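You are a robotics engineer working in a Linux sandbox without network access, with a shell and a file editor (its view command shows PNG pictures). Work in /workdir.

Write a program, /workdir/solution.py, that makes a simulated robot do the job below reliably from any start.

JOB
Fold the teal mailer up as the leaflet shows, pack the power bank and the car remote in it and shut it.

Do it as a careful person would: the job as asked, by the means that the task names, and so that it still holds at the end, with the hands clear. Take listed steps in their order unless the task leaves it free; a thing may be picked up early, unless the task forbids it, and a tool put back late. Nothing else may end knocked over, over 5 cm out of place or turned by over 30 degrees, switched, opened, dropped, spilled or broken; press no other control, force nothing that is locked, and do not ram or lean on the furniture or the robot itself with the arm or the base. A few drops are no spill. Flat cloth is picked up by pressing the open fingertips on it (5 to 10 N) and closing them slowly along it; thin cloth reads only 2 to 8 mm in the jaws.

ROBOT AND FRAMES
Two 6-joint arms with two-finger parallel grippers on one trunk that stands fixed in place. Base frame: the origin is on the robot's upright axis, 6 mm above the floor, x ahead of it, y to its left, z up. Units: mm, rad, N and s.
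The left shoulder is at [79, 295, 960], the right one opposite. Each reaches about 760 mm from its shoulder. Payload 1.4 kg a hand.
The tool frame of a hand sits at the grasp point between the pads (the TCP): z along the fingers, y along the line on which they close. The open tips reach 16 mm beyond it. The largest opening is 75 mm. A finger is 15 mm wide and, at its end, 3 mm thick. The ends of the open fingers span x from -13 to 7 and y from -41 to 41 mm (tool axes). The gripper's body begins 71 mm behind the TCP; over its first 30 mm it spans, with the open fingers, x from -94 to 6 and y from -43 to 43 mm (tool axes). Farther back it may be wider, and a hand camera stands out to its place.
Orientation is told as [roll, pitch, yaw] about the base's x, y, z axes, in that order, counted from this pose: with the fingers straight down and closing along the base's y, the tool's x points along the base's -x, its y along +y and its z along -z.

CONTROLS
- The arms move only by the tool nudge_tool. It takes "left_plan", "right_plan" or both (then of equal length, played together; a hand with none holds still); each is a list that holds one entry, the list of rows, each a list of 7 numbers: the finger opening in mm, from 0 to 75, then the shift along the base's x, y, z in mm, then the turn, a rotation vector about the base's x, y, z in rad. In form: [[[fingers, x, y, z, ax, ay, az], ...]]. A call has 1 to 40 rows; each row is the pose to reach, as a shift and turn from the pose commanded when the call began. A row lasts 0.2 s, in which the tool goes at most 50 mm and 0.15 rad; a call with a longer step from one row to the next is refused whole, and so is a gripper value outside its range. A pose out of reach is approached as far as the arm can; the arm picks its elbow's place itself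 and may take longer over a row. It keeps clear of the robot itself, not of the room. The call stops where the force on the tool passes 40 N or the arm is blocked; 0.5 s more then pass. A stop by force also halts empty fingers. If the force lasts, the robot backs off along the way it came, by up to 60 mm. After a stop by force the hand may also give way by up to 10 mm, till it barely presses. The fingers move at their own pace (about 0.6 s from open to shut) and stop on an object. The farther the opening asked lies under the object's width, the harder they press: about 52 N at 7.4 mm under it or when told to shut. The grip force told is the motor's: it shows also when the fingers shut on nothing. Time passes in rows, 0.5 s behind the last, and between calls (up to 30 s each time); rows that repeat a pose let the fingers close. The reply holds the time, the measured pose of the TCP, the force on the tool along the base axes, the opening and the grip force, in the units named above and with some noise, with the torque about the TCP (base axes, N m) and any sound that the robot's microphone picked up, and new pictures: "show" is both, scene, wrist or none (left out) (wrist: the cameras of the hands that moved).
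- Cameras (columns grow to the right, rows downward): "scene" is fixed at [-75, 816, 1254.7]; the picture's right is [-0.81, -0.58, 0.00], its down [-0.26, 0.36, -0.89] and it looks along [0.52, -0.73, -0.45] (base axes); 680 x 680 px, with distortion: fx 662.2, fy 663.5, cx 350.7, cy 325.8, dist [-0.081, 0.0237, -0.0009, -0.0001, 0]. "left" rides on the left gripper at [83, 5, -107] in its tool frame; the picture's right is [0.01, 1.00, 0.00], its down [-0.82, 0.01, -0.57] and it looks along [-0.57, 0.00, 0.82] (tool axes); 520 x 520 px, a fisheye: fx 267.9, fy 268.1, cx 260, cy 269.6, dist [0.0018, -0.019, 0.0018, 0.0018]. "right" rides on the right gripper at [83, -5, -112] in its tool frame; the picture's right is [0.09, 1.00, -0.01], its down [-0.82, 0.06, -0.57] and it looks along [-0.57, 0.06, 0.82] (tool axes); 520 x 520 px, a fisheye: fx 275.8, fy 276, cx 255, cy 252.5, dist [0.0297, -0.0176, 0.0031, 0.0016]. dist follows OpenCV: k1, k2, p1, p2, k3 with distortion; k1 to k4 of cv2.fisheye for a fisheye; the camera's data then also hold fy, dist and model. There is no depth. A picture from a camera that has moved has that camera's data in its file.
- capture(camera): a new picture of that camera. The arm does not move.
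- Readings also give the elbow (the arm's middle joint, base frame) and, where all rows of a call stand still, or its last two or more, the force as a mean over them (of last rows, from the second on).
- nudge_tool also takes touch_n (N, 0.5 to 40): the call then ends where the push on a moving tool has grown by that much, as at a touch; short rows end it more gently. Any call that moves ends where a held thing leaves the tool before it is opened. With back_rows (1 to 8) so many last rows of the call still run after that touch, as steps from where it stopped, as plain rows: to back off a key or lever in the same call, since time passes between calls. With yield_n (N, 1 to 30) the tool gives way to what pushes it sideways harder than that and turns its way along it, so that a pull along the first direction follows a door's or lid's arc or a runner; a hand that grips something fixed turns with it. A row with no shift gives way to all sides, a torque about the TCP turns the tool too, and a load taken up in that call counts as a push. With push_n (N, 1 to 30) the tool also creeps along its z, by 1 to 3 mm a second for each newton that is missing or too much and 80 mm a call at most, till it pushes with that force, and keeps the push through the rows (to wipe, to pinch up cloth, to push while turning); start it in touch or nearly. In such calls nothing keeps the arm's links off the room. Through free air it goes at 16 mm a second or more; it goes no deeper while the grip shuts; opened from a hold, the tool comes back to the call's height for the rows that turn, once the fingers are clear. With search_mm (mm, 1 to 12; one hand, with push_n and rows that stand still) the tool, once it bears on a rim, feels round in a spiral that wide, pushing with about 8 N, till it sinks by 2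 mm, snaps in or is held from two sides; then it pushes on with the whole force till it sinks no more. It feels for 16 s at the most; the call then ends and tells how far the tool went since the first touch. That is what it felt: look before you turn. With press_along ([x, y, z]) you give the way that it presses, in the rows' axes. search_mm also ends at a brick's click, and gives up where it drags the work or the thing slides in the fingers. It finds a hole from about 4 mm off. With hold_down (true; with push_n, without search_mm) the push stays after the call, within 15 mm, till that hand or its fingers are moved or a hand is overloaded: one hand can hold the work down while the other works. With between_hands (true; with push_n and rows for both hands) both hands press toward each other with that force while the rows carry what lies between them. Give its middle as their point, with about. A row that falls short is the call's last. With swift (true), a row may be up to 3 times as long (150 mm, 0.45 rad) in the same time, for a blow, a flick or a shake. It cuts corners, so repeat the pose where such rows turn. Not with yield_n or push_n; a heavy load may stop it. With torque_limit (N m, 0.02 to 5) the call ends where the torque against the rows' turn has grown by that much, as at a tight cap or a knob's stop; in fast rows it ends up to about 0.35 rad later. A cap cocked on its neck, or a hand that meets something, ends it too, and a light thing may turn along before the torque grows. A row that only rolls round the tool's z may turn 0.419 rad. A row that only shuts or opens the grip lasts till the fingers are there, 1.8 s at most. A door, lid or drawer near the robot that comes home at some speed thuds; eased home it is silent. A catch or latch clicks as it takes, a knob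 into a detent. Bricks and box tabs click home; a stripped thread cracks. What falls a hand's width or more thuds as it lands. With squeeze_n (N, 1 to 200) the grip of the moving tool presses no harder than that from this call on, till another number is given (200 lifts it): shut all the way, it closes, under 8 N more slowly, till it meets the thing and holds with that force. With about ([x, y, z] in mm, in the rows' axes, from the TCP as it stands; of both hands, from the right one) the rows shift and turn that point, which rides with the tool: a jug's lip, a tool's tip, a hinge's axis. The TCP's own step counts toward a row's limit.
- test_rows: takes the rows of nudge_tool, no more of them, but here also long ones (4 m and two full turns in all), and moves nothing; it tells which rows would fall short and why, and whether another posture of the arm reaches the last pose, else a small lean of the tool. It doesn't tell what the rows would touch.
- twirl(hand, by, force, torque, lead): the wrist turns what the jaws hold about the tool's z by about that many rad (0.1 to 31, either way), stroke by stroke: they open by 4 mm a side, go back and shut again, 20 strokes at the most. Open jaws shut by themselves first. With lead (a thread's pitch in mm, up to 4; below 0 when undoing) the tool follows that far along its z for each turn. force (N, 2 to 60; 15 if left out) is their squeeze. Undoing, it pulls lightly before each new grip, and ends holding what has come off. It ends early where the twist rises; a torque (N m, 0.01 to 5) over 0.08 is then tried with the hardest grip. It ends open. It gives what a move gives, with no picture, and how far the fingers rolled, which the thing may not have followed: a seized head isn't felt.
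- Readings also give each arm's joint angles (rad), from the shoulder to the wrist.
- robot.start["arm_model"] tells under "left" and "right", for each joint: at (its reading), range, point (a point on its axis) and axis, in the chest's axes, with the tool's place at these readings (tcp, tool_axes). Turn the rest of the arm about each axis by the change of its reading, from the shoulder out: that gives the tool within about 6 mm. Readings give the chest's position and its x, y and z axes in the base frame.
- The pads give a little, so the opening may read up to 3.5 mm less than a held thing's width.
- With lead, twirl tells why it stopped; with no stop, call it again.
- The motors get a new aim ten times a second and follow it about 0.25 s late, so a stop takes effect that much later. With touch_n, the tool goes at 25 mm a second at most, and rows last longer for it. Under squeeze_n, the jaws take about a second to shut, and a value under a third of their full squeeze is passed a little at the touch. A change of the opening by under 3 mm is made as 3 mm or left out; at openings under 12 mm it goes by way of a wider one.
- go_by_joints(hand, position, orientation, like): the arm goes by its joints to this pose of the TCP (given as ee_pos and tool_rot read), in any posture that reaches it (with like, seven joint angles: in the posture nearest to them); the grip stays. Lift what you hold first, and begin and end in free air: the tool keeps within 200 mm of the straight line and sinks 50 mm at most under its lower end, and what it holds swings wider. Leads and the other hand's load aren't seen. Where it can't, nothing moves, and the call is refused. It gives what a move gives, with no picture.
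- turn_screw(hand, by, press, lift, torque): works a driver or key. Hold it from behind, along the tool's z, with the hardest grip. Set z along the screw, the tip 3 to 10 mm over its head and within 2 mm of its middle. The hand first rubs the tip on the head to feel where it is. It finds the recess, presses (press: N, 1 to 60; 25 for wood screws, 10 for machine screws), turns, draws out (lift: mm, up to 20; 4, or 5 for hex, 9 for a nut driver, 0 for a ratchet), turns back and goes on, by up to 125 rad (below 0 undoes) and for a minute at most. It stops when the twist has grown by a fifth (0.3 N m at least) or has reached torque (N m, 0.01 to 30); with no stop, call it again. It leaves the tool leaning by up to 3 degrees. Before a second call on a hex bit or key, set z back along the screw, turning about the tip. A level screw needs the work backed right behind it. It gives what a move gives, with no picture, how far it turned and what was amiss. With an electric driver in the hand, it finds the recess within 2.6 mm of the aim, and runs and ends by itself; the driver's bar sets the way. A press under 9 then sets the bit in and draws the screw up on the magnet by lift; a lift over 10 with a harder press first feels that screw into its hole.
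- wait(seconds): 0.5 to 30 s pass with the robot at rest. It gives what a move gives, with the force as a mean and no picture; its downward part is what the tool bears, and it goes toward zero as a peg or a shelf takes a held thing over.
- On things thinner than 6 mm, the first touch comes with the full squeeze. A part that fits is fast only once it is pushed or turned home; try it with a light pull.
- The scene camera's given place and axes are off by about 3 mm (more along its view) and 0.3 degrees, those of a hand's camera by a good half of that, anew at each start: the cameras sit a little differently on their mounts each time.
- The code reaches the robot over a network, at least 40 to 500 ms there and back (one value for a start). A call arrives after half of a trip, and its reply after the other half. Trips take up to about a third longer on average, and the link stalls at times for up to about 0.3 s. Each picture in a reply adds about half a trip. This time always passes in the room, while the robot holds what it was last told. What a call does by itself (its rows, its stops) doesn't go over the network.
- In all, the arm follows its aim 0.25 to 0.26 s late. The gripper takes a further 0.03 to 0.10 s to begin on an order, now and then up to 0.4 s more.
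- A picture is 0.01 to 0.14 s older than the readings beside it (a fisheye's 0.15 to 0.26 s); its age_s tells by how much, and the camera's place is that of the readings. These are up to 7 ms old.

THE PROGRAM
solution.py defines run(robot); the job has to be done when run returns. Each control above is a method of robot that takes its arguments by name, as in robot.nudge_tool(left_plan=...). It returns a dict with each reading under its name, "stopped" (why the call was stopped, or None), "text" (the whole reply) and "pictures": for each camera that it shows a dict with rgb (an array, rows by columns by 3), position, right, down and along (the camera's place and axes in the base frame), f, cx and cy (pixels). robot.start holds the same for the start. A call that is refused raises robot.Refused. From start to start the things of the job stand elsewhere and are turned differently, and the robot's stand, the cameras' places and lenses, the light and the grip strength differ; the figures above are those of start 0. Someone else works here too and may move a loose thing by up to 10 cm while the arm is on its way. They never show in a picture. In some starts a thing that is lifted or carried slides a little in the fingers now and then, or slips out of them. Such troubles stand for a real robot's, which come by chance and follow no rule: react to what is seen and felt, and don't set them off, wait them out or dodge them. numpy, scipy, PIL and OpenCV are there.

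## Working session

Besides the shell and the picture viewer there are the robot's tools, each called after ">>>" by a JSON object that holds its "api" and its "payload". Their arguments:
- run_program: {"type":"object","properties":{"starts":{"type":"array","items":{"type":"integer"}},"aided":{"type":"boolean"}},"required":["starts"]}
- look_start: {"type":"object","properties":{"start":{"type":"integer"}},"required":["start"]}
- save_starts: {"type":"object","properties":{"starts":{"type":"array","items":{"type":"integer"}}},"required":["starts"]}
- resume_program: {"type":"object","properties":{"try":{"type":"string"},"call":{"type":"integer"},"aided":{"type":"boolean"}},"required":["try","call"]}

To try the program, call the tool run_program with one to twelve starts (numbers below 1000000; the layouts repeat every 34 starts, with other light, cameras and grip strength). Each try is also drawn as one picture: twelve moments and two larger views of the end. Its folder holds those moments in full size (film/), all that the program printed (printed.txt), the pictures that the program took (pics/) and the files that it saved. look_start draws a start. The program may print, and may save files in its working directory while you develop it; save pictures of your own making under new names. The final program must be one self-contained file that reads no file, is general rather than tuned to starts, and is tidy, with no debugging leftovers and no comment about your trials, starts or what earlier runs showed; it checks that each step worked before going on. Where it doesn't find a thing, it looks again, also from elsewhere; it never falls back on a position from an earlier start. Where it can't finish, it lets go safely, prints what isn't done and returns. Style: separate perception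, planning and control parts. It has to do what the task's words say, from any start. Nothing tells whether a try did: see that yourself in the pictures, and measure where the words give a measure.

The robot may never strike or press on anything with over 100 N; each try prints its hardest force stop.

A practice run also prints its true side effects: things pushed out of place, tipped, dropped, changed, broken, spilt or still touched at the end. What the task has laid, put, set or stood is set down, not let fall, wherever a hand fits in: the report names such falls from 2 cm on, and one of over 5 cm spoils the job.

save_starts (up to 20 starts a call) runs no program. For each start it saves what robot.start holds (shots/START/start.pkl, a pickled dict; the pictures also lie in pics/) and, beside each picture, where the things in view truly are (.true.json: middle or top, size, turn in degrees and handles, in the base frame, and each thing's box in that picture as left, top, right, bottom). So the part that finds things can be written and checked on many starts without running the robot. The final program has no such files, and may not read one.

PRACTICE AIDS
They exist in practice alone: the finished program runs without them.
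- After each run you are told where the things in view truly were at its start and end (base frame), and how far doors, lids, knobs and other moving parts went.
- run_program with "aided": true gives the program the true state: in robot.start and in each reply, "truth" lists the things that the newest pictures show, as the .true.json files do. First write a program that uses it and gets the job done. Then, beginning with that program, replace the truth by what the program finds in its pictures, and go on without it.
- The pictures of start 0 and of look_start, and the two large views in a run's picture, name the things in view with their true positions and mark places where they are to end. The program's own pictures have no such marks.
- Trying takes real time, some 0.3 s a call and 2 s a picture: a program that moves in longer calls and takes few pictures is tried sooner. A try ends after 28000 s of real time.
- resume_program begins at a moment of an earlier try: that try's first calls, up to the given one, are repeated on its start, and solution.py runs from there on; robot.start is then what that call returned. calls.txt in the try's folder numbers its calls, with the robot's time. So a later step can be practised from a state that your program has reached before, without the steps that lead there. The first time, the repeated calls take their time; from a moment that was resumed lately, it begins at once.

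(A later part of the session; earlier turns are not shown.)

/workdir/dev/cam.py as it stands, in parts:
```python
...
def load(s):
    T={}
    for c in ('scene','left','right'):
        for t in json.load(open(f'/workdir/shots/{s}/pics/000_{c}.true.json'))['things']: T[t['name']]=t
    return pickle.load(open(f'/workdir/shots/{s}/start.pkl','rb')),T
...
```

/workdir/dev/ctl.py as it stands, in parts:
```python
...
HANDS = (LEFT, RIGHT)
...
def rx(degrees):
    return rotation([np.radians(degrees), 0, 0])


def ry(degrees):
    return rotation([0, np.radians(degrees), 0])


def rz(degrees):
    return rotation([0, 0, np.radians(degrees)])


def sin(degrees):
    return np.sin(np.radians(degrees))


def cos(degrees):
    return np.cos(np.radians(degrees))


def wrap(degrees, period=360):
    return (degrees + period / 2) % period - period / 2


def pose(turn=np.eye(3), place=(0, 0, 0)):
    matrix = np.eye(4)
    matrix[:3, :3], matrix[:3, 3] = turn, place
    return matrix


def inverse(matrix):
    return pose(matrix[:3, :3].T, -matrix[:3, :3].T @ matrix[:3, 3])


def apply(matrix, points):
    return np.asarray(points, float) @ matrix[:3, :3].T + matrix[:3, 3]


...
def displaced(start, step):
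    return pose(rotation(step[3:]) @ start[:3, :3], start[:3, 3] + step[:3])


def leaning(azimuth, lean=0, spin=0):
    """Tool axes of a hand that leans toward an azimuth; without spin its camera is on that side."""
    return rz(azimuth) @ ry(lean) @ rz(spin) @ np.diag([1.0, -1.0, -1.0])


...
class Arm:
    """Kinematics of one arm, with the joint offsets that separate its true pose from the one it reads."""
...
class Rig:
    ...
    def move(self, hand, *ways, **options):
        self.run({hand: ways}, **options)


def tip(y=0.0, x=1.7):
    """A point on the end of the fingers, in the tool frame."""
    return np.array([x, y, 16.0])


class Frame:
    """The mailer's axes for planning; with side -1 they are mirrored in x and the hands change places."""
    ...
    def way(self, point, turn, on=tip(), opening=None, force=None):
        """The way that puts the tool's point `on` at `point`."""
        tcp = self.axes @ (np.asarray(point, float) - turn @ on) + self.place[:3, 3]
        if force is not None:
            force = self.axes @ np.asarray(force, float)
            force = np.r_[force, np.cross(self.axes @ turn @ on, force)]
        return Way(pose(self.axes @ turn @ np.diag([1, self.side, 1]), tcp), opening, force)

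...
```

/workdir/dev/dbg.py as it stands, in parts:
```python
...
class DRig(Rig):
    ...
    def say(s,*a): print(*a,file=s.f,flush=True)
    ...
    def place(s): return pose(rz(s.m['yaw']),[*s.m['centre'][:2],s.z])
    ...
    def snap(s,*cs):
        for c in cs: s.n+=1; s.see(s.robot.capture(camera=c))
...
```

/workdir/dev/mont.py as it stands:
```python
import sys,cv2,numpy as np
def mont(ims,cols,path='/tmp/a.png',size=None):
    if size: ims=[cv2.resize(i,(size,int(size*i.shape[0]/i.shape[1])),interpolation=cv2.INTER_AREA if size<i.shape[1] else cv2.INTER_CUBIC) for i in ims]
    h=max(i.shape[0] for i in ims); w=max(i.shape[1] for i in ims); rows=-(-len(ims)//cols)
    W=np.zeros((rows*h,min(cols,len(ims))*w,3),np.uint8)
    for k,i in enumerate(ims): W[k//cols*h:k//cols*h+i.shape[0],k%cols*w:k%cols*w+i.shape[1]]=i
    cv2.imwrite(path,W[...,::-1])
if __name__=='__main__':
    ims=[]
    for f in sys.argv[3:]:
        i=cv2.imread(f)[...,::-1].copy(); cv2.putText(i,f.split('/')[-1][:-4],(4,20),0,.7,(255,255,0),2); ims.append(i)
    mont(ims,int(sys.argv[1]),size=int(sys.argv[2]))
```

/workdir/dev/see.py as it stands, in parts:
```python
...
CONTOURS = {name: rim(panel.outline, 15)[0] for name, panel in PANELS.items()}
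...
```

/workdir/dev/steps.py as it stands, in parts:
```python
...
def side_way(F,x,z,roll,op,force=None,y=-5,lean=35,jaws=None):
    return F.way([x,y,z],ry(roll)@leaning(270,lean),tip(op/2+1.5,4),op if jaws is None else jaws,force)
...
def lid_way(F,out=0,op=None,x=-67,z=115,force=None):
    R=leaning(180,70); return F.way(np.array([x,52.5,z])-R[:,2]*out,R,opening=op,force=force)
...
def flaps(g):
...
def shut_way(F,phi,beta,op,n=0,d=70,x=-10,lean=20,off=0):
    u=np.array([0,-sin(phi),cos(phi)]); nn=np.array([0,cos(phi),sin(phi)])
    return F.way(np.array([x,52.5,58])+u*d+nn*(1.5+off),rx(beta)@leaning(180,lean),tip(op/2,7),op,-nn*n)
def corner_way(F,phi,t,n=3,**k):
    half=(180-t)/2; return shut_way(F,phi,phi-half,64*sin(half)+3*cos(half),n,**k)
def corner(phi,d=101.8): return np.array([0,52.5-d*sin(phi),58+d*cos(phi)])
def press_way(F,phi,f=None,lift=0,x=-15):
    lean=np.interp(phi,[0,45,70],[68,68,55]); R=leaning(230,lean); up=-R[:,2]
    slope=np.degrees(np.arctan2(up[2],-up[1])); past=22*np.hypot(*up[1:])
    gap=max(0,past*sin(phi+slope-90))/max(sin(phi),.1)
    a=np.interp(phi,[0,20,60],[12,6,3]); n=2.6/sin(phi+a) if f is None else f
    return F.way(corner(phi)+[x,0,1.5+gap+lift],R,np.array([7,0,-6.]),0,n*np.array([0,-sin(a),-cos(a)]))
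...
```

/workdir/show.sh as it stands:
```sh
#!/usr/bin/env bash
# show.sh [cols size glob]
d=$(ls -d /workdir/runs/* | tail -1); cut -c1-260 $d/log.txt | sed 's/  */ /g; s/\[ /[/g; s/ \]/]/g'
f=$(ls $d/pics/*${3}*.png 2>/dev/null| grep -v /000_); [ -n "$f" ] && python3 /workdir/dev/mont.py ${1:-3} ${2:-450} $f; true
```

View /tmp/a.png

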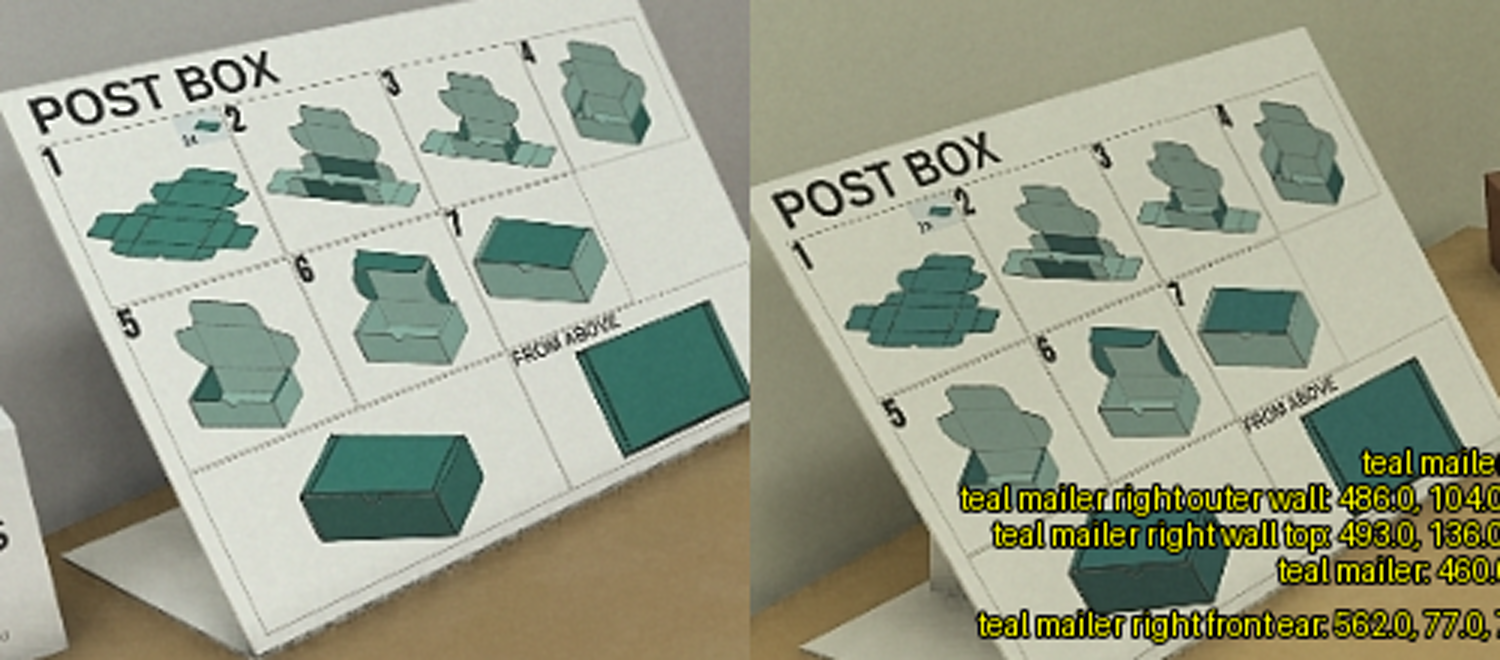

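```bash
cd /workdir && python3 - <<'E'
import sys; sys.path.insert(0,'dev')
from see import *
import cam
for s in range(34):
    S,T=cam.load(s); m=T['teal mailer']; M=pose(rz(m['yaw']),m['centre']); P=np.vstack([apply(M,c) for c in CONTOURS.values()])
    o='%2d M(%d,%d,%d)'%(s,*m['centre'][:2],m['yaw'])
    for n in ('power bank','car remote'):
        if n not in T: o+=' --'; continue
        t=T[n]; c=np.array(t['centre'][:2]); d=c-[60,300*np.sign(c[1])]
        o+=' | (%d,%d) r%d a%d d%d'%(*c,np.linalg.norm(d),abs(wrap(t['yaw']-np.degrees(np.arctan2(d[1],d[0])),180)),np.linalg.norm(P[:,:2]-c,axis=1).min())+(' TILT' if t['tilt'] else '')
    print(o,[(k,v['centre'][:2]) for k,v in T.items() if 'mailer' not in k and k not in('power bank','car remote')] or '')
E
```

```text
 0 M(460,-10,77) | (431,468) r407 a2 d265 | (590,-259) r531 a80 d120 
 1 M(518,-56,158) | (342,-346) r285 a40 d70 | (591,182) r543 a2 d137 
 2 M(487,46,160) | (560,312) r500 a64 d164 | (600,-445) r559 a65 d264 
 3 M(375,-70,-84) | (441,-447) r408 a56 d172 | (339,217) r291 a60 d79 
 4 M(397,-94,-35) | (497,-446) r460 a23 d198 | (377,178) r339 a41 d51 
 5 M(406,21,-59) | (459,-326) r399 a28 d144 | (280,311) r220 a67 d104 
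 6 M(436,122,-62) | (446,-158) r411 a49 d87 | (319,436) r292 a73 d123 
 7 M(289,-32,-98) | (430,204) r382 a80 d74 | (296,-424) r266 a61 d178 
 8 M(445,-78,140) | (525,120) r498 a53 d92 | (231,-407) r201 a68 d125 
 9 M(463,13,-24) | (389,336) r330 a42 d105 | (431,-344) r373 a82 d230 
10 M(449,126,-61) | (436,426) r396 a21 d105 | (549,-157) r509 a43 d86 
11 M(402,40,158) | (374,-301) r314 a32 d76 | (405,512) r404 a30 d338 
12 M(392,65,-2) | (265,-281) r205 a23 d241 | (344,495) r344 a55 d164 
13 M(456,-25,-51) | (532,-329) r472 a26 d113 | (450,233) r395 a5 d78 
14 M(444,14,-102) | (296,-270) r237 a72 d106 | (466,353) r409 a74 d126 
15 M(307,205,155) | (358,375) r307 a41 d65 | (547,-147) r510 a80 d232 
16 M(490,34,46) | (471,-195) r424 a42 d69 | (646,318) r586 a15 d110 
17 M(460,21,-62) | (403,-304) r343 a72 d164 | (359,314) r299 a79 d96 
18 M(469,135,-122) | (492,-294) r432 a31 d232 | (536,402) r486 a69 d64 
19 M(393,123,-116) | (560,-249) r502 a41 d183 | (273,292) r213 a83 d72 
20 M(365,151,-105) | (423,-146) r394 a18 d106 | (358,444) r330 a8 d80 
21 M(461,-30,-82) | (620,270) r560 a73 d149 | (635,-188) r585 a2 d54 
22 M(383,-29,-91) | (547,-272) r487 a79 d113 | (282,168) r258 a30 d56 
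23 M(483,145,169) | (454,348) r396 a67 d83 | (379,-298) r319 a83 d190 
24 M(358,-118,114) | (349,-383) r300 a54 d75 | (441,245) r384 a59 d197 
25 M(489,-101,-60) | (421,354) r365 a51 d250 | (502,-339) r443 a68 d61 
26 M(490,155,39) | (665,-206) r612 a43 d280 | (368,492) r362 a73 d95 
27 M(452,-17,-91) | (521,287) r461 a83 d97 | (495,-349) r437 a5 d122 
28 M(516,54,47) | (457,319) r397 a34 d44 | (655,-404) r604 a37 d334 
29 M(476,67,152) | (437,336) r378 a49 d123 | (357,-288) r297 a27 d105 
30 M(313,40,-96) | (409,-264) r350 a68 d115 | (449,328) r390 a84 d108 
31 M(395,73,-41) | (298,537) r335 a18 d269 | (407,-184) r365 a59 d103 
32 M(319,-45,-87) | (333,-458) r315 a88 d203 | (396,190) r353 a0 d47 
33 M(483,67,-147) | (441,305) r381 a72 d112 | (449,-358) r393 a62 d200 
```

```bash
cd /workdir && cat >> dev/steps.py <<'E'
def pack(g,name,extent):
    import cam
    t=cam.load(g.start)[1][name]; c=np.array(t['centre']); Ln,W,H=t['size']; side=1 if c[1]<0 else -1
    F=Frame(g.place(),side); h=F.right; B=Frame(pose(place=[0,0,g.z-1.5])); bank=name=='power bank'
    lean=8 if bank else 35
    to=np.degrees(np.arctan2(-300*side-c[1],60-c[0])); az=to+wrap(t['yaw']-to,180)
    R=leaning(az,lean); on=tip(0,7)+R.T@(rz(az)@[-8 if bank else -1,0,-5])
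    P=lambda z,op=None:B.way([*c[:2],z],R,on,op)
    g.move(h,P(130,min(75,W+25)),P(30),squeeze_n=200); g.move(h,P(0),speed=10,dwell=1); g.move(h,P(0,0),dwell=3,tag='grip')
    g.move(h,P(110),tag='lift',carrying=True)
    if bank:
        Q=lambda dx,z,b=0,y=0,op=None:F.way([extent-Ln/2+dx,y,1.5+z],rx(b)@leaning(0,lean),on,op)
        g.move(h,Q(170,110,15,-20),Q(4,85,15,-10),carrying=True); g.move(h,Q(4,60,8,-3),Q(4,25,2),Q(4,3),Q(0,1),Q(0,0),speed=10,tag='down',dwell=2,carrying=True)
        g.move(h,Q(0,0,op=W+5),dwell=3,tag='open'); g.move(h,Q(0,25,2),Q(0,60,8,-3),Q(0,85,15,-15),speed=15); g.move(h,Q(170,110,15,-40),tag='out')
    else:
        Q=lambda dx,z,b=12,y=2,op=None:F.way([extent-W/2+dx,y,1.5+z+W/2*sin(b)],ry(-b)@leaning(270,lean),on,op)
        g.move(h,Q(130,110,0,-20),Q(-8,80,8,-3),carrying=True); g.move(h,Q(-8,25),Q(0,3),Q(0,0),speed=10,tag='down',dwell=2,carrying=True)
        g.move(h,Q(0,0,op=W+6),dwell=3,tag='open'); g.move(h,Q(-4,20),Q(-8,80,8,-10),speed=15); g.move(h,Q(200,110,0,-30),tag='out')
    for t in g.reply.get('truth',[]):
        if t['name']==name: g.say(name,apply(inverse(g.place()),t['centre']).round(),t['yaw']-g.m['yaw'],t['tilt'])
E
cat > solution.py <<'E'
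import sys; sys.path.insert(0,'/workdir/dev')
from dbg import *
from steps import *
def run(robot):
  g=DRig(robot); L,R=HANDS
  try:
    F=Frame(g.place(),-1); S=lambda *a,**k:side_way(F,*a,**k)
    g.move(L,S(74,24,0,22),dwell=2); g.move(L,S(70,70,0,30,y=-30),S(150,110,30,30,y=-30),S(280,130,0,30,y=-30),tag='lout')
    E=(90+35+2)/2
    pack(g,'car remote',E); pack(g,'power bank',E); g.snap(L)
    for t in g.reply.get('truth',[]):
      if 'inside' in t['name']: g.say(t)
    flaps(g)
    G=Frame(g.place()); K=lambda x,op,jaws=None:G.way([x,56+op/8,106+(-45-x)*.2],leaning(180,75),tip(op/2+1.5),op if jaws is None else jaws)
    g.move(L,K(-120,35),K(-90,35)); g.move(L,K(-45,35),K(-45,20),speed=12,tag='fork'); g.move(L,K(-45,8,0),dwell=5,squeeze_n=25,tag='pinch')
    g.move(L,K(-45,35),dwell=2,squeeze_n=200); g.move(L,K(-90,35),K(-150,35),tag='loff'); g.snap(L,R)
  except Halted as e: g.say('HALT',e)
E
python dev/mock.py 54:151
```

```text
mock ok, 109 s [] ['43 pinch l e[0 0 0] ', '45 loff l e[0 0 0] F']
```

>>> {"api": "resume_program", "payload": {"try": "054_start27", "call": 151, "aided": true}}

```text
start 27: the program ran to its end; ended at 436 s after 47 calls; force stops 0; side effects: none; picture: runs/057_start27/film.png
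truly, at the start (base frame, mm): teal mailer middle [452.0, -17.0, 734.0], turned -91.0 degrees; power bank middle [521.0, 287.0, 740.0], turned -98.0 degrees; teal mailer inside top [456.0, -17.0, 735.0], turned -91.0 degrees; car remote middle [495.0, -349.0, 741.0], turned -1.0 degrees; teal mailer left front ear middle [373.0, 91.0, 734.0], turned to -0.0 degrees (shut 90.0, open 0.0); teal mailer front wall middle [371.0, -17.0, 734.0], turned to 0.0 degrees (shut 90.0, open 0.0); teal mailer left outer wall middle [453.0, 100.0, 734.0], turned to -0.0 degrees (shut 90.0, open 0.0); teal mailer left wall top middle [454.0, 132.0, 734.0], turned to 0.0 degrees (shut 90.0, open 0.0); teal mailer right front ear middle [371.0, -124.0, 734.0], turned to -0.0 degrees (shut 90.0, open 0.0); teal mailer left inner wall middle [454.0, 164.0, 734.0], turned to 0.0 degrees (shut 90.0, open 0.0); teal mailer right outer wall middle [451.0, -135.0, 734.0], turned to -0.0 degrees (shut 90.0, open 0.0); teal mailer right wall top middle [451.0, -167.0, 734.0], turned to 0.0 degrees (shut 90.0, open 0.0); teal mailer right inner wall middle [450.0, -199.0, 734.0], turned to 0.0 degrees (shut 90.0, open 0.0); teal mailer left back ear middle [533.0, 90.0, 734.0], turned to 0.0 degrees (shut 90.0, open 0.0); teal mailer back wall middle [534.0, -18.0, 734.0], turned to -0.0 degrees (shut 90.0, open 0.0); teal mailer right back ear middle [531.0, -126.0, 734.0], turned to 0.0 degrees (shut 90.0, open 0.0)
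truly, at the end (base frame, mm): teal mailer middle [420.0, -15.0, 734.0], turned -87.0 degrees; power bank middle [420.0, 0.0, 752.0], turned 91.0 degrees; car remote middle [415.0, -62.0, 744.0], turned 4.0 degrees; teal mailer right lid wing middle [458.0, -85.0, 844.0], turned to 103.4 degrees (shut 90.0, open 0.0); teal mailer right wall top middle [424.0, -100.0, 792.0], turned to 83.9 degrees (shut 90.0, open 0.0); teal mailer left lid wing middle [451.0, 61.0, 844.0], turned to 95.9 degrees (shut 90.0, open 0.0); teal mailer right outer wall middle [424.0, -103.0, 763.0], turned to 89.5 degrees (shut 90.0, open 0.0); teal mailer right inner wall middle [424.0, -96.0, 764.0], turned to 95.4 degrees (shut 90.0, open 0.0); teal mailer left wall top middle [416.0, 70.0, 792.0], turned to 84.1 degrees (shut 90.0, open 0.0); teal mailer lid middle [475.0, -12.0, 843.0], turned to -4.5 degrees (shut 90.0, open 0.0); teal mailer tuck flap middle [455.0, -13.0, 904.0], turned to 68.8 degrees (shut 90.0, open 0.0); teal mailer left outer wall middle [416.0, 74.0, 763.0], turned to 89.5 degrees (shut 90.0, open 0.0); teal mailer left inner wall middle [416.0, 66.0, 764.0], turned to 95.1 degrees (shut 90.0, open 0.0); teal mailer back wall middle [472.0, -12.0, 763.0], turned to 90.7 degrees (shut 90.0, open 0.0); teal mailer front wall middle [367.0, -17.0, 762.0], turned to 89.4 degrees (shut 90.0, open 0.0)
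truly, parts that move: teal mailer left front ear turns from 90 (shut) to 0 (open) degrees: -0 at the start, -0 to 89.6 on the way, 89.4 at the end; teal mailer front wall turns from 90 (shut) to 0 (open) degrees: 0 at the start, 0 to 89.4 on the way, 89.4 at the end; teal mailer left outer wall turns from 90 (shut) to 0 (open) degrees: -0 at the start, -0 to 90.1 on the way, 89.5 at the end; teal mailer left wall top turns from 90 (shut) to 0 (open) degrees: 0 at the start, 0 to 84.2 on the way, 84.1 at the end; teal mailer right front ear turns from 90 (shut) to 0 (open) degrees: -0 at the start, -0 to 89.5 on the way, 89.5 at the end; teal mailer left inner wall turns from 90 (shut) to 0 (open) degrees: 0 at the start, 0 to 96.3 on the way, 95.1 at the end; teal mailer right outer wall turns from 90 (shut) to 0 (open) degrees: -0 at the start, -0 to 89.5 on the way, 89.5 at the end; teal mailer right wall top turns from 90 (shut) to 0 (open) degrees: 0 at the start, 0 to 83.9 on the way, 83.9 at the end
```

```bash
cd /workdir && bash show.sh 3 450
```

```text
153 lout l e[-1 -2 -2] F[0 -3 -1] o30/0 |408 7 734 y-89 t0| riw=95 bw=89 rwt=84 row=90 rbe=90 fw=89 rfe=89 lbe=90 tf=18 low=90 lfe=89 lwt=84 liw=95
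156 grip r e[0 0 1] F[0 -1 0] o34/54 |408 7 734 y-89 t0|
157 lift r e[2 -4 -1] F[-1 -1 -2] o34/54 |408 7 734 y-89 t0|
159 down r e[-1 0 1] F[1 -1 0] o34/54 |408 7 734 y-89 t0|
160 open r e[1 0 1] F[0 0 1] o41/0 |408 7 734 y-89 t0|
162 out r e[0 -3 0] F[0 1 0] o41/0 |408 7 734 y-89 t0|
car remote [44. -2. 10.] 91.0 0
165 grip l e[1 -1 0] F[-1 2 4] o52/54 |408 7 734 y-89 t0|
166 lift l e[1 -1 -2] F[0 -1 -2] o52/54 |408 7 734 y-89 t0|
 > 168 the left forearm leant on something, up to 9 N
168 down l e[7 8 8] F[-3 -1 10] o52/54 |408 6 734 y-88 t0| bw=86 l=-20
 > 169 the left forearm leant on something, up to 6 N
169 open l e[6 7 4] F[-1 0 3] o58/0 |409 6 740 y-88 t7| l=-13 tf=82
171 out l e[1 -1 0] F[0 2 0] o58/0 |408 6 734 y-88 t0| bw=89 l=-7 tf=42
power bank [-14. 6. 18.] 178.0 12
175 lid l e[-1 0 -4] F[0 -2 1] o2/54 |408 6 734 y-87 t0| l=-0
176 tuck0 r e[-1 -3 1] F[-1 5 0] o0/41 |408 6 734 y-87 t0|
177 tuck140 r e[4 1 1] F[2 -2 3] o0/42 |410 6 734 y-86 t0| tf=134
178 tout r e[1 -1 1] F[-1 -2 0] o0/42 |410 6 734 y-86 t0| tf=69
180 w180 r e[2 4 3] F[1 -3 0] o0/42 |414 6 734 y-85 t0| bw=90 rlw=172 llw=-2
181 wout r e[0 1 0] F[-1 -1 0] o0/41 |414 6 734 y-85 t0| rlw=90
183 fork r e[1 -3 1] F[0 -2 1] o20/0 |413 6 734 y-86 t0| rlw=155
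184 pinch r e[1 -3 0] F[2 -4 2] o6/50 |413 6 734 y-86 t0| rlw=172
186 loff l e[0 -2 -2] F[1 -2 -1] o30/0 |413 7 734 y-86 t0|
188 w180 l e[-3 4 3] F[-1 -2 1] o0/42 |421 7 734 y-88 t0| llw=172
189 wout l e[-2 -1 -1] F[1 -2 1] o0/42 |421 7 734 y-88 t0| llw=90
191 roff r e[-1 -1 2] F[-1 -3 1] o35/0 |417 7 734 y-90 t0| l=-4 rlw=104
193 fork l e[2 0 0] F[0 -1 0] o20/0 |416 -10 734 y-91 t0| llw=137
194 pinch l e[1 0 0] F[0 2 0] o4/28 |420 -14 734 y-87 t0| l=-1 llw=172
196 loff l e[2 1 -1] F[2 -3 0] o35/0 |420 -15 734 y-87 t0| l=-4 llw=96
```

View /tmp/a.png

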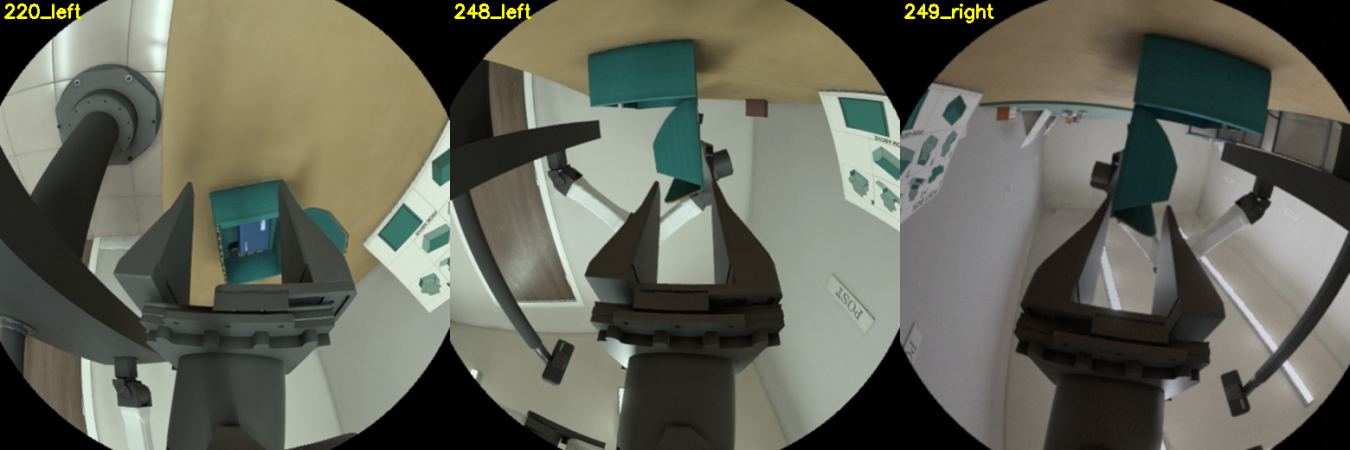

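```bash
cd /workdir && cat > solution.py <<'E'
import sys; sys.path.insert(0,'/workdir/dev')
from dbg import *
from steps import *
def run(robot):
  g=DRig(robot); L,R=HANDS
  try:
    G=Frame(g.place())
    g.move(L,press_way(G,0,0,30,-160),press_way(G,0,0,30,0),press_way(G,-3,0,3,0),tag='over')
    for ps in ((0,10,18),(24,30,38),(48,60,70,80)): g.move(L,*[press_way(G,p,x=0) for p in ps],speed=8,tag='phi%d'%ps[-1])
    g.move(L,*[press_way(G,p,0,x=0) for p in (70,60,45,30)],press_way(G,30,0,30,-60),speed=15,tag='rel'); g.snap(R)
    G=Frame(g.place()); p0=g.ang['l']; t0=g.ang['tf']; C=lambda p,t,n=0,**k:corner_way(G,p,t,n,x=0,**k)
    w=C(p0,t0); g.move(L,w._replace(pose=displaced(w.pose,np.r_[0,0,45,0,0,0.])),w._replace(pose=displaced(w.pose,np.r_[0,0,10,0,0,0.])))
    for p,t,n in ((p0+2,t0+3,1),(p0+3,85,1),(p0+3,100,1),(p0+4,125,1),(60,122,2),(70,115,2)): g.move(L,C(p,t,n),speed=8,tag='c%d,%d'%(p,t),dwell=2)
    g.snap(L,R)
    g.move(L,shut_way(G,70,15,55,3,x=0),shut_way(G,74,0,70,3,x=0),speed=8,tag='open')
    for p,n in ((80,4),(88,5),(90,10),(90,18),(90,25)): g.move(L,shut_way(G,p,0,70,n,x=0),speed=6,tag='phi%d'%p,dwell=2)
    g.snap('scene')
    for p in (90,85,75,60): g.move(L,shut_way(G,p,0,70,x=0),speed=6,tag='back%d'%p,dwell=2)
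    g.snap(R)
  except Halted as e: g.say('HALT',e)
E
python dev/mock.py 57:196; python3 - <<'E'
import sys; sys.path.insert(0,'dev')
from ctl import *
import cam
S,T=cam.load(0); a=Arm(S['arm_model']['left'],np.array([0,0,960.])); print(apply(inverse(a.tool),a.points).round(),(a.axes@a.tool[:3,:3]).round(2),a.limits,a.zero)
E
```

```text
mock ok, 15 s ['HALT out of reach: [449. -15. 939.] [ 0.64  0.13  2.45 -0.68  1.57 -0.06]'] ['5 rel l e[0 0 0] F[ ', 'HALT out of reach: [']
[[ 274.   85.   66.]
 [ 254.   80.   25.]
 [ 199.   66. -233.]
 [ -44.    0. -240.]
 [ -82.  -10. -166.]
 [ -44.    0. -131.]] [[ 0.01 -0.    1.  ]
 [-0.26  0.97  0.  ]
 [-0.26  0.97  0.  ]
 [-0.26  0.97  0.  ]
 [-0.97 -0.26  0.  ]
 [-0.    0.   -1.  ]] [[-2.58309  3.01942]
 [-1.53589  2.05949]
 [ 0.03491  3.05433]
 [-1.53589  1.53589]
 [ 0.03491  3.10669]
 [-2.05949  2.05949]] [0.26529 0.20926 1.56556 1.35996 1.57307 0.26302]
```

>>> {"api": "resume_program", "payload": {"try": "057_start27", "call": 196, "aided": true}}

```text
start 27: the program ran to its end; ended at 481 s after 27 calls; force stops 0; side effects: post box lid is still touched; picture: runs/058_start27/film.png
truly, at the start (base frame, mm): teal mailer middle [452.0, -17.0, 734.0], turned -91.0 degrees; power bank middle [521.0, 287.0, 740.0], turned -98.0 degrees; teal mailer inside top [456.0, -17.0, 735.0], turned -91.0 degrees; car remote middle [495.0, -349.0, 741.0], turned -1.0 degrees; teal mailer left front ear middle [373.0, 91.0, 734.0], turned to -0.0 degrees (shut 90.0, open 0.0); teal mailer front wall middle [371.0, -17.0, 734.0], turned to 0.0 degrees (shut 90.0, open 0.0); teal mailer left outer wall middle [453.0, 100.0, 734.0], turned to -0.0 degrees (shut 90.0, open 0.0); teal mailer left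 wall top middle [454.0, 132.0, 734.0], turned to 0.0 degrees (shut 90.0, open 0.0); teal mailer right front ear middle [371.0, -124.0, 734.0], turned to -0.0 degrees (shut 90.0, open 0.0); teal mailer left inner wall middle [454.0, 164.0, 734.0], turned to 0.0 degrees (shut 90.0, open 0.0); teal mailer right outer wall middle [451.0, -135.0, 734.0], turned to -0.0 degrees (shut 90.0, open 0.0); teal mailer right wall top middle [451.0, -167.0, 734.0], turned to 0.0 degrees (shut 90.0, open 0.0); teal mailer right inner wall middle [450.0, -199.0, 734.0], turned to 0.0 degrees (shut 90.0, open 0.0); teal mailer left back ear middle [533.0, 90.0, 734.0], turned to 0.0 degrees (shut 90.0, open 0.0); teal mailer back wall middle [534.0, -18.0, 734.0], turned to -0.0 degrees (shut 90.0, open 0.0); teal mailer right back ear middle [531.0, -126.0, 734.0], turned to 0.0 degrees (shut 90.0, open 0.0)
truly, at the end (base frame, mm): teal mailer middle [442.0, -20.0, 734.0], turned -86.0 degrees; power bank middle [442.0, 5.0, 752.0], turned 96.0 degrees; car remote middle [440.0, -56.0, 744.0], turned 6.0 degrees; teal mailer tuck flap middle [379.0, -24.0, 819.0], turned to 54.8 degrees (shut 90.0, open 0.0); teal mailer lid middle [447.0, -20.0, 812.0], turned to 65.2 degrees (shut 90.0, open 0.0); teal mailer front wall middle [390.0, -23.0, 762.0], turned to 90.5 degrees (shut 90.0, open 0.0); teal mailer right wall top middle [448.0, -105.0, 792.0], turned to 83.9 degrees (shut 90.0, open 0.0); teal mailer right lid wing middle [443.0, -93.0, 793.0], turned to 103.2 degrees (shut 90.0, open 0.0); teal mailer left lid wing middle [434.0, 54.0, 793.0], turned to 95.2 degrees (shut 90.0, open 0.0); teal mailer right outer wall middle [448.0, -109.0, 763.0], turned to 89.6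 degrees (shut 90.0, open 0.0); teal mailer left wall top middle [437.0, 65.0, 792.0], turned to 84.1 degrees (shut 90.0, open 0.0); teal mailer right inner wall middle [447.0, -102.0, 764.0], turned to 95.4 degrees (shut 90.0, open 0.0); teal mailer left front ear middle [408.0, 63.0, 761.0], turned to 89.5 degrees (shut 90.0, open 0.0); teal mailer left inner wall middle [437.0, 61.0, 764.0], turned to 95.1 degrees (shut 90.0, open 0.0); teal mailer left outer wall middle [437.0, 68.0, 763.0], turned to 89.6 degrees (shut 90.0, open 0.0); teal mailer back wall middle [494.0, -17.0, 763.0], turned to 91.3 degrees (shut 90.0, open 0.0)
truly, parts that move: teal mailer left front ear turns from 90 (shut) to 0 (open) degrees: -0 at the start, -0 to 89.6 on the way, 89.5 at the end; teal mailer front wall turns from 90 (shut) to 0 (open) degrees: 0 at the start, 0 to 90.5 on the way, 90.5 at the end; teal mailer left outer wall turns from 90 (shut) to 0 (open) degrees: -0 at the start, -0 to 90.1 on the way, 89.6 at the end; teal mailer left wall top turns from 90 (shut) to 0 (open) degrees: 0 at the start, 0 to 84.2 on the way, 84.1 at the end; teal mailer right front ear turns from 90 (shut) to 0 (open) degrees: -0 at the start, -0 to 89.5 on the way, 89.5 at the end; teal mailer left inner wall turns from 90 (shut) to 0 (open) degrees: 0 at the start, 0 to 96.3 on the way, 95.1 at the end; teal mailer right outer wall turns from 90 (shut) to 0 (open) degrees: -0 at the start, -0 to 89.6 on the way, 89.6 at the end; teal mailer right wall top turns from 90 (shut) to 0 (open) degrees: 0 at the start, 0 to 83.9 on the way, 83.9 at the end
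```

```bash
cd /workdir && bash show.sh 3 400
```

```text
197 over l e[-3 -1 2] F[-1 -1 2] o0/42 |420 -15 734 y-87 t0| riw=95 bw=91 rwt=84 row=90 l=-4 rbe=90 fw=89 rlw=103 rfe=90 lbe=90 llw=96 tf=69 low=90 lfe=90 lwt=84 liw=95
198 phi18 l e[-1 4 3] F[-2 -1 8] o0/41 |420 -15 734 y-87 t0| l=11 tf=72
199 phi38 l e[1 7 9] F[-2 -2 8] o0/42 |421 -18 734 y-88 t0| l=27 tf=69
200 phi80 l e[0 0 -1] F[2 2 2] o0/42 |424 -20 734 y-88 t0| l=79
201 rel l e[0 -1 -2] F[2 2 -1] o0/42 |424 -20 734 y-88 t0| l=41
204 c42,71 l e[-2 -5 -1] F[2 3 1] o55/0 |424 -20 734 y-88 t0| l=43
205 c43,85 l e[-4 -7 -3] F[3 2 0] o49/0 |424 -20 734 y-88 t0| l=49 tf=73
206 c43,100 l e[-4 -10 -3] F[-1 -1 1] o43/0 |425 -20 734 y-88 t0| l=52 tf=80
207 c44,125 l e[-2 -6 -3] F[1 2 1] o32/0 |443 -20 734 y-87 t0| l=58
208 c60,122 l e[-2 -4 -4] F[2 0 0] o32/0 |443 -20 734 y-87 t0| l=70
209 c70,115 l e[-1 -3 -3] F[0 1 2] o36/0 |443 -20 734 y-87 t0| l=76 tf=78
212 open l e[-1 0 -1] F[-3 -2 2] o70/0 |442 -20 734 y-86 t0| tf=69
213 phi80 l e[-1 0 0] F[1 0 9] o70/0 |442 -20 734 y-86 t0| l=80
214 phi88 l e[-2 1 7] F[-2 -2 20] o70/0 |442 -20 734 y-86 t0|
215 phi90 l e[-3 2 7] F[-2 -3 24] o70/0 |442 -20 734 y-86 t0| rlw=106
216 phi90 l e[-6 0 2] F[-1 -4 25] o70/0 |442 -20 734 y-86 t0| rlw=107
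217 phi90 l e[-6 -4 -1] F[-1 0 27] o70/0 |442 -20 734 y-86 t0| l=82 rlw=109
219 back90 l e[-2 3 4] F[-1 0 8] o70/0 |442 -20 734 y-86 t0| l=85 rlw=119 tf=55
220 back85 l e[-1 2 -1] F[-1 0 2] o70/0 |442 -20 734 y-86 t0|
221 back75 l e[-1 0 -3] F[0 0 0] o70/0 |442 -20 734 y-86 t0| l=79 rlw=103
222 back60 l e[1 0 -1] F[0 1 1] o70/0 |442 -20 734 y-86 t0| l=65
```

View /tmp/a.png

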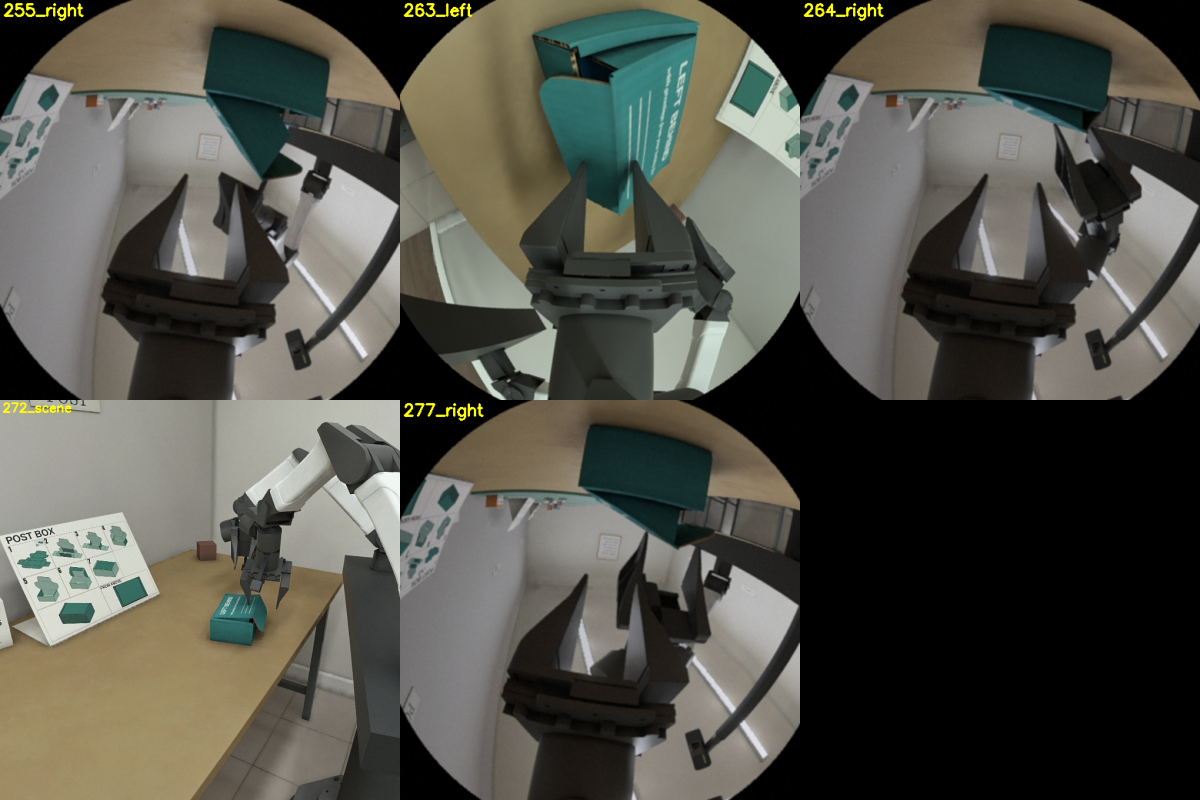

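```bash
cd /workdir
cat >> dev/steps.py <<'E'
def fold_way(G,t,op=45,n=0,s=36,x=15,lean=50,off=0,jaws=None):
    e=np.array([0,-sin(t),cos(t)]); nn=np.array([0,cos(t),sin(t)]); F=Frame(G.place,-G.side)
    return F.way(np.array([-x,52.5,160])+e*s+nn*(3+off),leaning(180,lean),tip(-op/2-1.5,7),op if jaws is None else jaws,-nn*n)
E
cat > solution.py <<'E'
import sys; sys.path.insert(0,'/workdir/dev')
from dbg import *
from steps import *
def run(robot):
  g=DRig(robot); L,R=HANDS
  try:
    G=Frame(g.place()); W=lambda *a,**k:fold_way(G,*a,**k)
    g.move(R,W(40,x=150),W(40),W(65))
    for wait in (0,8,10,20,30):
      g.move(R,*[W(t,op,n) for t,op,n in ((80,45,3),(100,45,4),(120,45,5),(140,35,4),(160,22,1))],speed=10,tag='fold')
      g.move(R,W(172,8,jaws=0),dwell=3,tag='pinch')
      if wait: g.n+=1; robot.wait(seconds=wait)
      g.move(R,W(150,45),W(120),W(90),W(70),speed=12,dwell=3,tag='after%d'%wait)
    g.n+=1; robot.wait(seconds=30); g.move(R,W(60),tag='later'); g.say(g.ang['tf'])
  except Halted as e: g.say('HALT',e)
E
python dev/mock.py 57:178
```

```text
mock ok, 38 s [] ['22 later r e[0 0 0] ', '20\n']
```

>>> {"api": "resume_program", "payload": {"try": "057_start27", "call": 178, "aided": true}}

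```text
start 27: the program ran to its end; ended at 530 s after 22 calls; force stops 0; side effects: post box lid is still touched; post box left dust is still touched; picture: runs/059_start27/film.png
truly, at the start (base frame, mm): teal mailer middle [452.0, -17.0, 734.0], turned -91.0 degrees; power bank middle [521.0, 287.0, 740.0], turned -98.0 degrees; teal mailer inside top [456.0, -17.0, 735.0], turned -91.0 degrees; car remote middle [495.0, -349.0, 741.0], turned -1.0 degrees; teal mailer left front ear middle [373.0, 91.0, 734.0], turned to -0.0 degrees (shut 90.0, open 0.0); teal mailer front wall middle [371.0, -17.0, 734.0], turned to 0.0 degrees (shut 90.0, open 0.0); teal mailer left outer wall middle [453.0, 100.0, 734.0], turned to -0.0 degrees (shut 90.0, open 0.0); teal mailer left wall top middle [454.0, 132.0, 734.0], turned to 0.0 degrees (shut 90.0, open 0.0); teal mailer right front ear middle [371.0, -124.0, 734.0], turned to -0.0 degrees (shut 90.0, open 0.0); teal mailer left inner wall middle [454.0, 164.0, 734.0], turned to 0.0 degrees (shut 90.0, open 0.0); teal mailer right outer wall middle [451.0, -135.0, 734.0], turned to -0.0 degrees (shut 90.0, open 0.0); teal mailer right wall top middle [451.0, -167.0, 734.0], turned to 0.0 degrees (shut 90.0, open 0.0); teal mailer right inner wall middle [450.0, -199.0, 734.0], turned to 0.0 degrees (shut 90.0, open 0.0); teal mailer left back ear middle [533.0, 90.0, 734.0], turned to 0.0 degrees (shut 90.0, open 0.0); teal mailer back wall middle [534.0, -18.0, 734.0], turned to -0.0 degrees (shut 90.0, open 0.0); teal mailer right back ear middle [531.0, -126.0, 734.0], turned to 0.0 degrees (shut 90.0, open 0.0)
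truly, at the end (base frame, mm): teal mailer middle [412.0, 6.0, 734.0], turned -87.0 degrees; power bank middle [413.0, 21.0, 752.0], turned 92.0 degrees; teal mailer inside top [416.0, 6.0, 735.0], turned -87.0 degrees; car remote middle [409.0, -41.0, 744.0], turned 5.0 degrees; teal mailer left lid wing middle [458.0, 107.0, 843.0], turned to -0.3 degrees (shut 90.0, open 0.0); teal mailer tuck flap middle [438.0, 7.0, 887.0], turned to 103.4 degrees (shut 90.0, open 0.0); teal mailer left wall top middle [407.0, 91.0, 792.0], turned to 84.1 degrees (shut 90.0, open 0.0); teal mailer lid middle [463.0, 9.0, 843.0], turned to -0.5 degrees (shut 90.0, open 0.0); teal mailer left inner wall middle [407.0, 87.0, 764.0], turned to 95.1 degrees (shut 90.0, open 0.0); teal mailer left outer wall middle [407.0, 94.0, 763.0], turned to 89.5 degrees (shut 90.0, open 0.0); teal mailer right lid wing middle [468.0, -89.0, 843.0], turned to 0.1 degrees (shut 90.0, open 0.0); teal mailer left front ear middle [378.0, 89.0, 762.0], turned to 89.5 degrees (shut 90.0, open 0.0); teal mailer back wall middle [464.0, 9.0, 763.0], turned to 90.7 degrees (shut 90.0, open 0.0); teal mailer front wall middle [359.0, 3.0, 762.0], turned to 89.5 degrees (shut 90.0, open 0.0); teal mailer right wall top middle [416.0, -79.0, 792.0], turned to 83.9 degrees (shut 90.0, open 0.0); teal mailer right back ear middle [445.0, -78.0, 761.0], turned to 89.5 degrees (shut 90.0, open 0.0)
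truly, parts that move: teal mailer left front ear turns from 90 (shut) to 0 (open) degrees: -0 at the start, -0 to 89.6 on the way, 89.5 at the end; teal mailer front wall turns from 90 (shut) to 0 (open) degrees: 0 at the start, 0 to 89.5 on the way, 89.5 at the end; teal mailer left outer wall turns from 90 (shut) to 0 (open) degrees: -0 at the start, -0 to 90.1 on the way, 89.5 at the end; teal mailer left wall top turns from 90 (shut) to 0 (open) degrees: 0 at the start, 0 to 84.2 on the way, 84.1 at the end; teal mailer right front ear turns from 90 (shut) to 0 (open) degrees: -0 at the start, -0 to 89.5 on the way, 89.5 at the end; teal mailer left inner wall turns from 90 (shut) to 0 (open) degrees: 0 at the start, 0 to 96.3 on the way, 95.1 at the end; teal mailer right outer wall turns from 90 (shut) to 0 (open) degrees: -0 at the start, -0 to 89.5 on the way, 89.5 at the end; teal mailer right wall top turns from 90 (shut) to 0 (open) degrees: 0 at the start, 0 to 83.9 on the way, 83.9 at the end
```

```bash
cd /workdir && bash show.sh 3 400
```

```text
180 fold r e[-1 -3 3] F[0 -4 3] o22/0 |412 6 734 y-86 t0| riw=95 bw=90 rwt=84 row=90 rbe=90 fw=89 rfe=89 lbe=90 tf=147 low=90 lfe=89 lwt=84 liw=95
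181 pinch r e[-3 -1 4] F[0 2 4] o7/54 |411 7 734 y-87 t0| tf=169
182 after0 r e[-2 0 1] F[0 -1 0] o45/0 |411 7 734 y-87 t0| tf=90
183 fold r e[-1 -2 3] F[0 0 3] o23/1 |412 6 734 y-86 t0| tf=149
184 pinch r e[-1 -1 5] F[-1 2 5] o7/54 |411 6 734 y-87 t0| tf=170
186 after8 r e[1 -2 -1] F[1 1 -1] o45/0 |411 6 734 y-87 t0| tf=102
187 fold r e[1 -1 2] F[1 -4 1] o22/0 |412 6 734 y-86 t0| tf=151
188 pinch r e[-1 -1 4] F[-1 1 3] o7/54 |412 6 734 y-87 t0| tf=170
190 after10 r e[-1 -1 -1] F[0 0 0] o45/0 |412 6 734 y-87 t0| tf=103
191 fold r e[0 -1 1] F[0 0 2] o23/0 |413 6 734 y-86 t0| tf=152
192 pinch r e[-2 0 2] F[1 2 5] o7/54 |412 6 734 y-87 t0| tf=170
194 after20 r e[0 -2 -1] F[0 -1 0] o45/0 |412 6 734 y-87 t0| tf=103
195 fold r e[-1 -1 1] F[1 -6 1] o22/0 |413 6 734 y-86 t0| tf=152
196 pinch r e[-2 0 3] F[0 4 4] o7/54 |412 6 734 y-87 t0| tf=171
198 after30 r e[-1 -1 0] F[1 -1 0] o45/0 |412 6 734 y-87 t0| tf=103
200 later r e[-2 -1 2] F[0 -3 0] o45/0 |412 6 734 y-87 t0|
103.4
```

```bash
cd /workdir; ls start0/pics pics; cat start0/pics/000_scene.json | head -c 1500; echo; grep -l inside -r shots/*/pics/*.json | head -3; grep -h -o '{[^{]*inside[^}]*}' -r shots/*/pics/*.true.json | head -3; python3 - <<'E'
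import json,glob
for f in glob.glob('/workdir/shots/*/pics/*.true.json'):
    for t in json.load(open(f))['things']:
        if 'inside' in t['name'] or 'goal' in t['name']: print(t); raise SystemExit
E
grep -a -o "goal of.\{0,200\}" runs/00*/printed.txt | head -3
```

```text
pics:

start0/pics:
000_left.json
000_left.png
000_right.json
000_right.png
000_scene.json
000_scene.png
{"position": [-75.0, 816.0, 1254.7], "right": [-0.8124, -0.583, 0.0], "down": [-0.2605, 0.3629, -0.8947], "along": [0.5216, -0.7269, -0.4467], "f": 662.2, "cx": 350.7, "cy": 325.8, "fy": 663.5, "dist": [-0.081, 0.0237, -0.0009, -0.0001, 0], "model": "radial", "age_s": 0.037}
shots/0/pics/000_left.true.json
shots/0/pics/000_right.true.json
shots/0/pics/000_scene.true.json
{"name": "teal mailer inside", "top": [456.0, -9.0, 737.0], "size": [132.0, 78.0], "yaw": 77.0}
{"name": "teal mailer inside", "top": [456.0, -9.0, 737.0], "size": [132.0, 78.0], "yaw": 77.0}
{"name": "teal mailer inside", "top": [456.0, -9.0, 737.0], "size": [132.0, 78.0], "yaw": 77.0}
{'name': 'teal mailer inside', 'top': [379.0, -69.0, 752.0], 'size': [132.0, 78.0], 'yaw': -84.0}
```

```bash
cd /workdir && python3 - <<'E'
import re
s=open('dev/steps.py').read()
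s+='''
def wing_way(F,a,psi,r=38,n=0,off=5):
    e=np.array([cos(a),-sin(a),0]); t=np.array([-sin(a),-cos(a),0])
    return F.way(np.array([77.5,52.5,104])+e*r-t*off,leaning(psi,72,-90),opening=0,force=t*n)
def wing(g,F,end=165,dwell=2):
    h=F.right; W=lambda x,y,psi,z=104:F.way([x,y,z],leaning(psi,72,-90),opening=0)
    g.move(h,W(170,82,-10),wing_way(F,-30,-8))
    g.move(h,*[wing_way(F,*a) for a in ((0,-10,38,1),(20,-15,38,3),(45,-25,38,3),(70,-35,38,3),(90,-40,38,3),(115,-45,36,3),(140,-50,35,3),(end,-55,35,3))],speed=12,tag='wend',dwell=dwell)
    g.move(h,*[wing_way(F,a,-45,34) for a in (130,95,60)],W(150,10,-35),tag='wout')
def fork_way(F,x,op,jaws=None): return F.way([x,56+op/8,102+(-45-x)*.2],leaning(180,78),tip(op/2+1.5),op if jaws is None else jaws)
def set_wing(g,F):
    h=F.right; W=lambda x,y:F.way([x,y,112],leaning(-75,65),opening=0)
    g.move(h,W(140,-30),W(48,-20),W(48,10)); g.move(h,W(70,10),speed=6,tag='set',dwell=1); g.move(h,W(55,10),W(55,-20),W(140,-40),tag='setout')
def press_way(F,phi,f=None,lift=0,x=-5,back=0):
    lean=np.interp(phi,[0,45,70],[70,70,57]); R=leaning(222,lean); up=-R[:,2]
    slope=np.degrees(np.arctan2(up[2],-up[1])); past=22*np.hypot(*up[1:])
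    gap=max(0,past*sin(phi+slope-90))/max(sin(phi),.1)
    a=np.interp(phi,[0,20,60],[12,6,3]); n=2.8/sin(phi+a) if f is None else f
    return F.way(corner(phi)+[x,0,1.5+gap+lift],R,np.array([7,0,-6.]),0,n*np.array([0,-sin(a),-cos(a)])+[0,-back,0])
def guide_way(F,phi,t,n=0,s=34,off=0):
    a=phi+t; e=np.array([0,-sin(a),cos(a)]); nn=np.array([0,cos(a),sin(a)])
    return F.way(corner(phi)+[22,0,0]+e*s+nn*(5+off),leaning(-42,60),opening=0,force=-nn*n)
'''
open('dev/steps.py','w').write(s)
E
cat > solution.py <<'E'
import sys; sys.path.insert(0,'/workdir/dev')
from dbg import *
from steps import *
def run(robot):
  g=DRig(robot); L,R=HANDS
  try:
    G=Frame(g.place()); g.move(R,fold_way(G,40),fold_way(G,40,x=170))
    wing(g,G,155)
    F=Frame(g.place(),-1); K=lambda *a:fork_way(F,*a)
    g.move(R,K(-120,35),K(-90,35)); g.move(R,K(-45,35),K(-45,20),speed=12,tag='fork'); g.move(R,K(-45,8,0),dwell=5,tag='pinch')
    g.move(L,lid_way(G,op=30),dwell=2); g.move(L,lid_way(G,90),tag='loff'); F=Frame(g.place(),-1)
    wing(g,F,168,30)
    g.move(R,K(-45,35),dwell=2); g.move(R,K(-90,35),K(-150,35),tag='roff')
    for s in (-1,1): set_wing(g,Frame(g.place(),s))
    G=Frame(g.place()); B=lambda *p:G.way(p,leaning(-42,60),opening=0)
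    g.move(L,press_way(G,0,0,25,-160),press_way(G,0,0,25),press_way(G,-2,0,3),tag='over')
    for ps in ((0,10,18),(24,30),(38,),(48,)): g.move(L,*[press_way(G,p) for p in ps],speed=8,tag='phi%d'%ps[-1])
    g.snap(R); G2=Frame(g.place())
    g.move(R,guide_way(G2,48,95,off=30),guide_way(G2,48,95),speed=15,tag='tuck')
    for p,t in ((50,118),(58,118),(68,115)): g.run({L:[press_way(G,p,back=2)],R:[guide_way(G2,p,t,2)]},speed=8,tag='c%d,%d'%(p,t),dwell=1)
    g.snap(L)
    g.run({L:[press_way(G,70)],R:[B(40,-70,80),B(100,-110,80)]},speed=15,tag='boff')
    for p,n in ((80,4),(88,5),(90,10),(90,18),(90,25)): g.move(L,press_way(G,p,n),speed=6,tag='phi%d'%p,dwell=2)
    g.snap(R)
    for p in (90,85,75,60): g.move(L,press_way(G,p,0),speed=6,tag='back%d'%p,dwell=2)
    g.snap(R)
  except Halted as e: g.say('HALT',e)
E
python dev/mock.py 59:198
```

```text
mock ok, 97 s [] ['42 back75 l e[0 0 0]', '43 back60 l e[0 0 0]']
```

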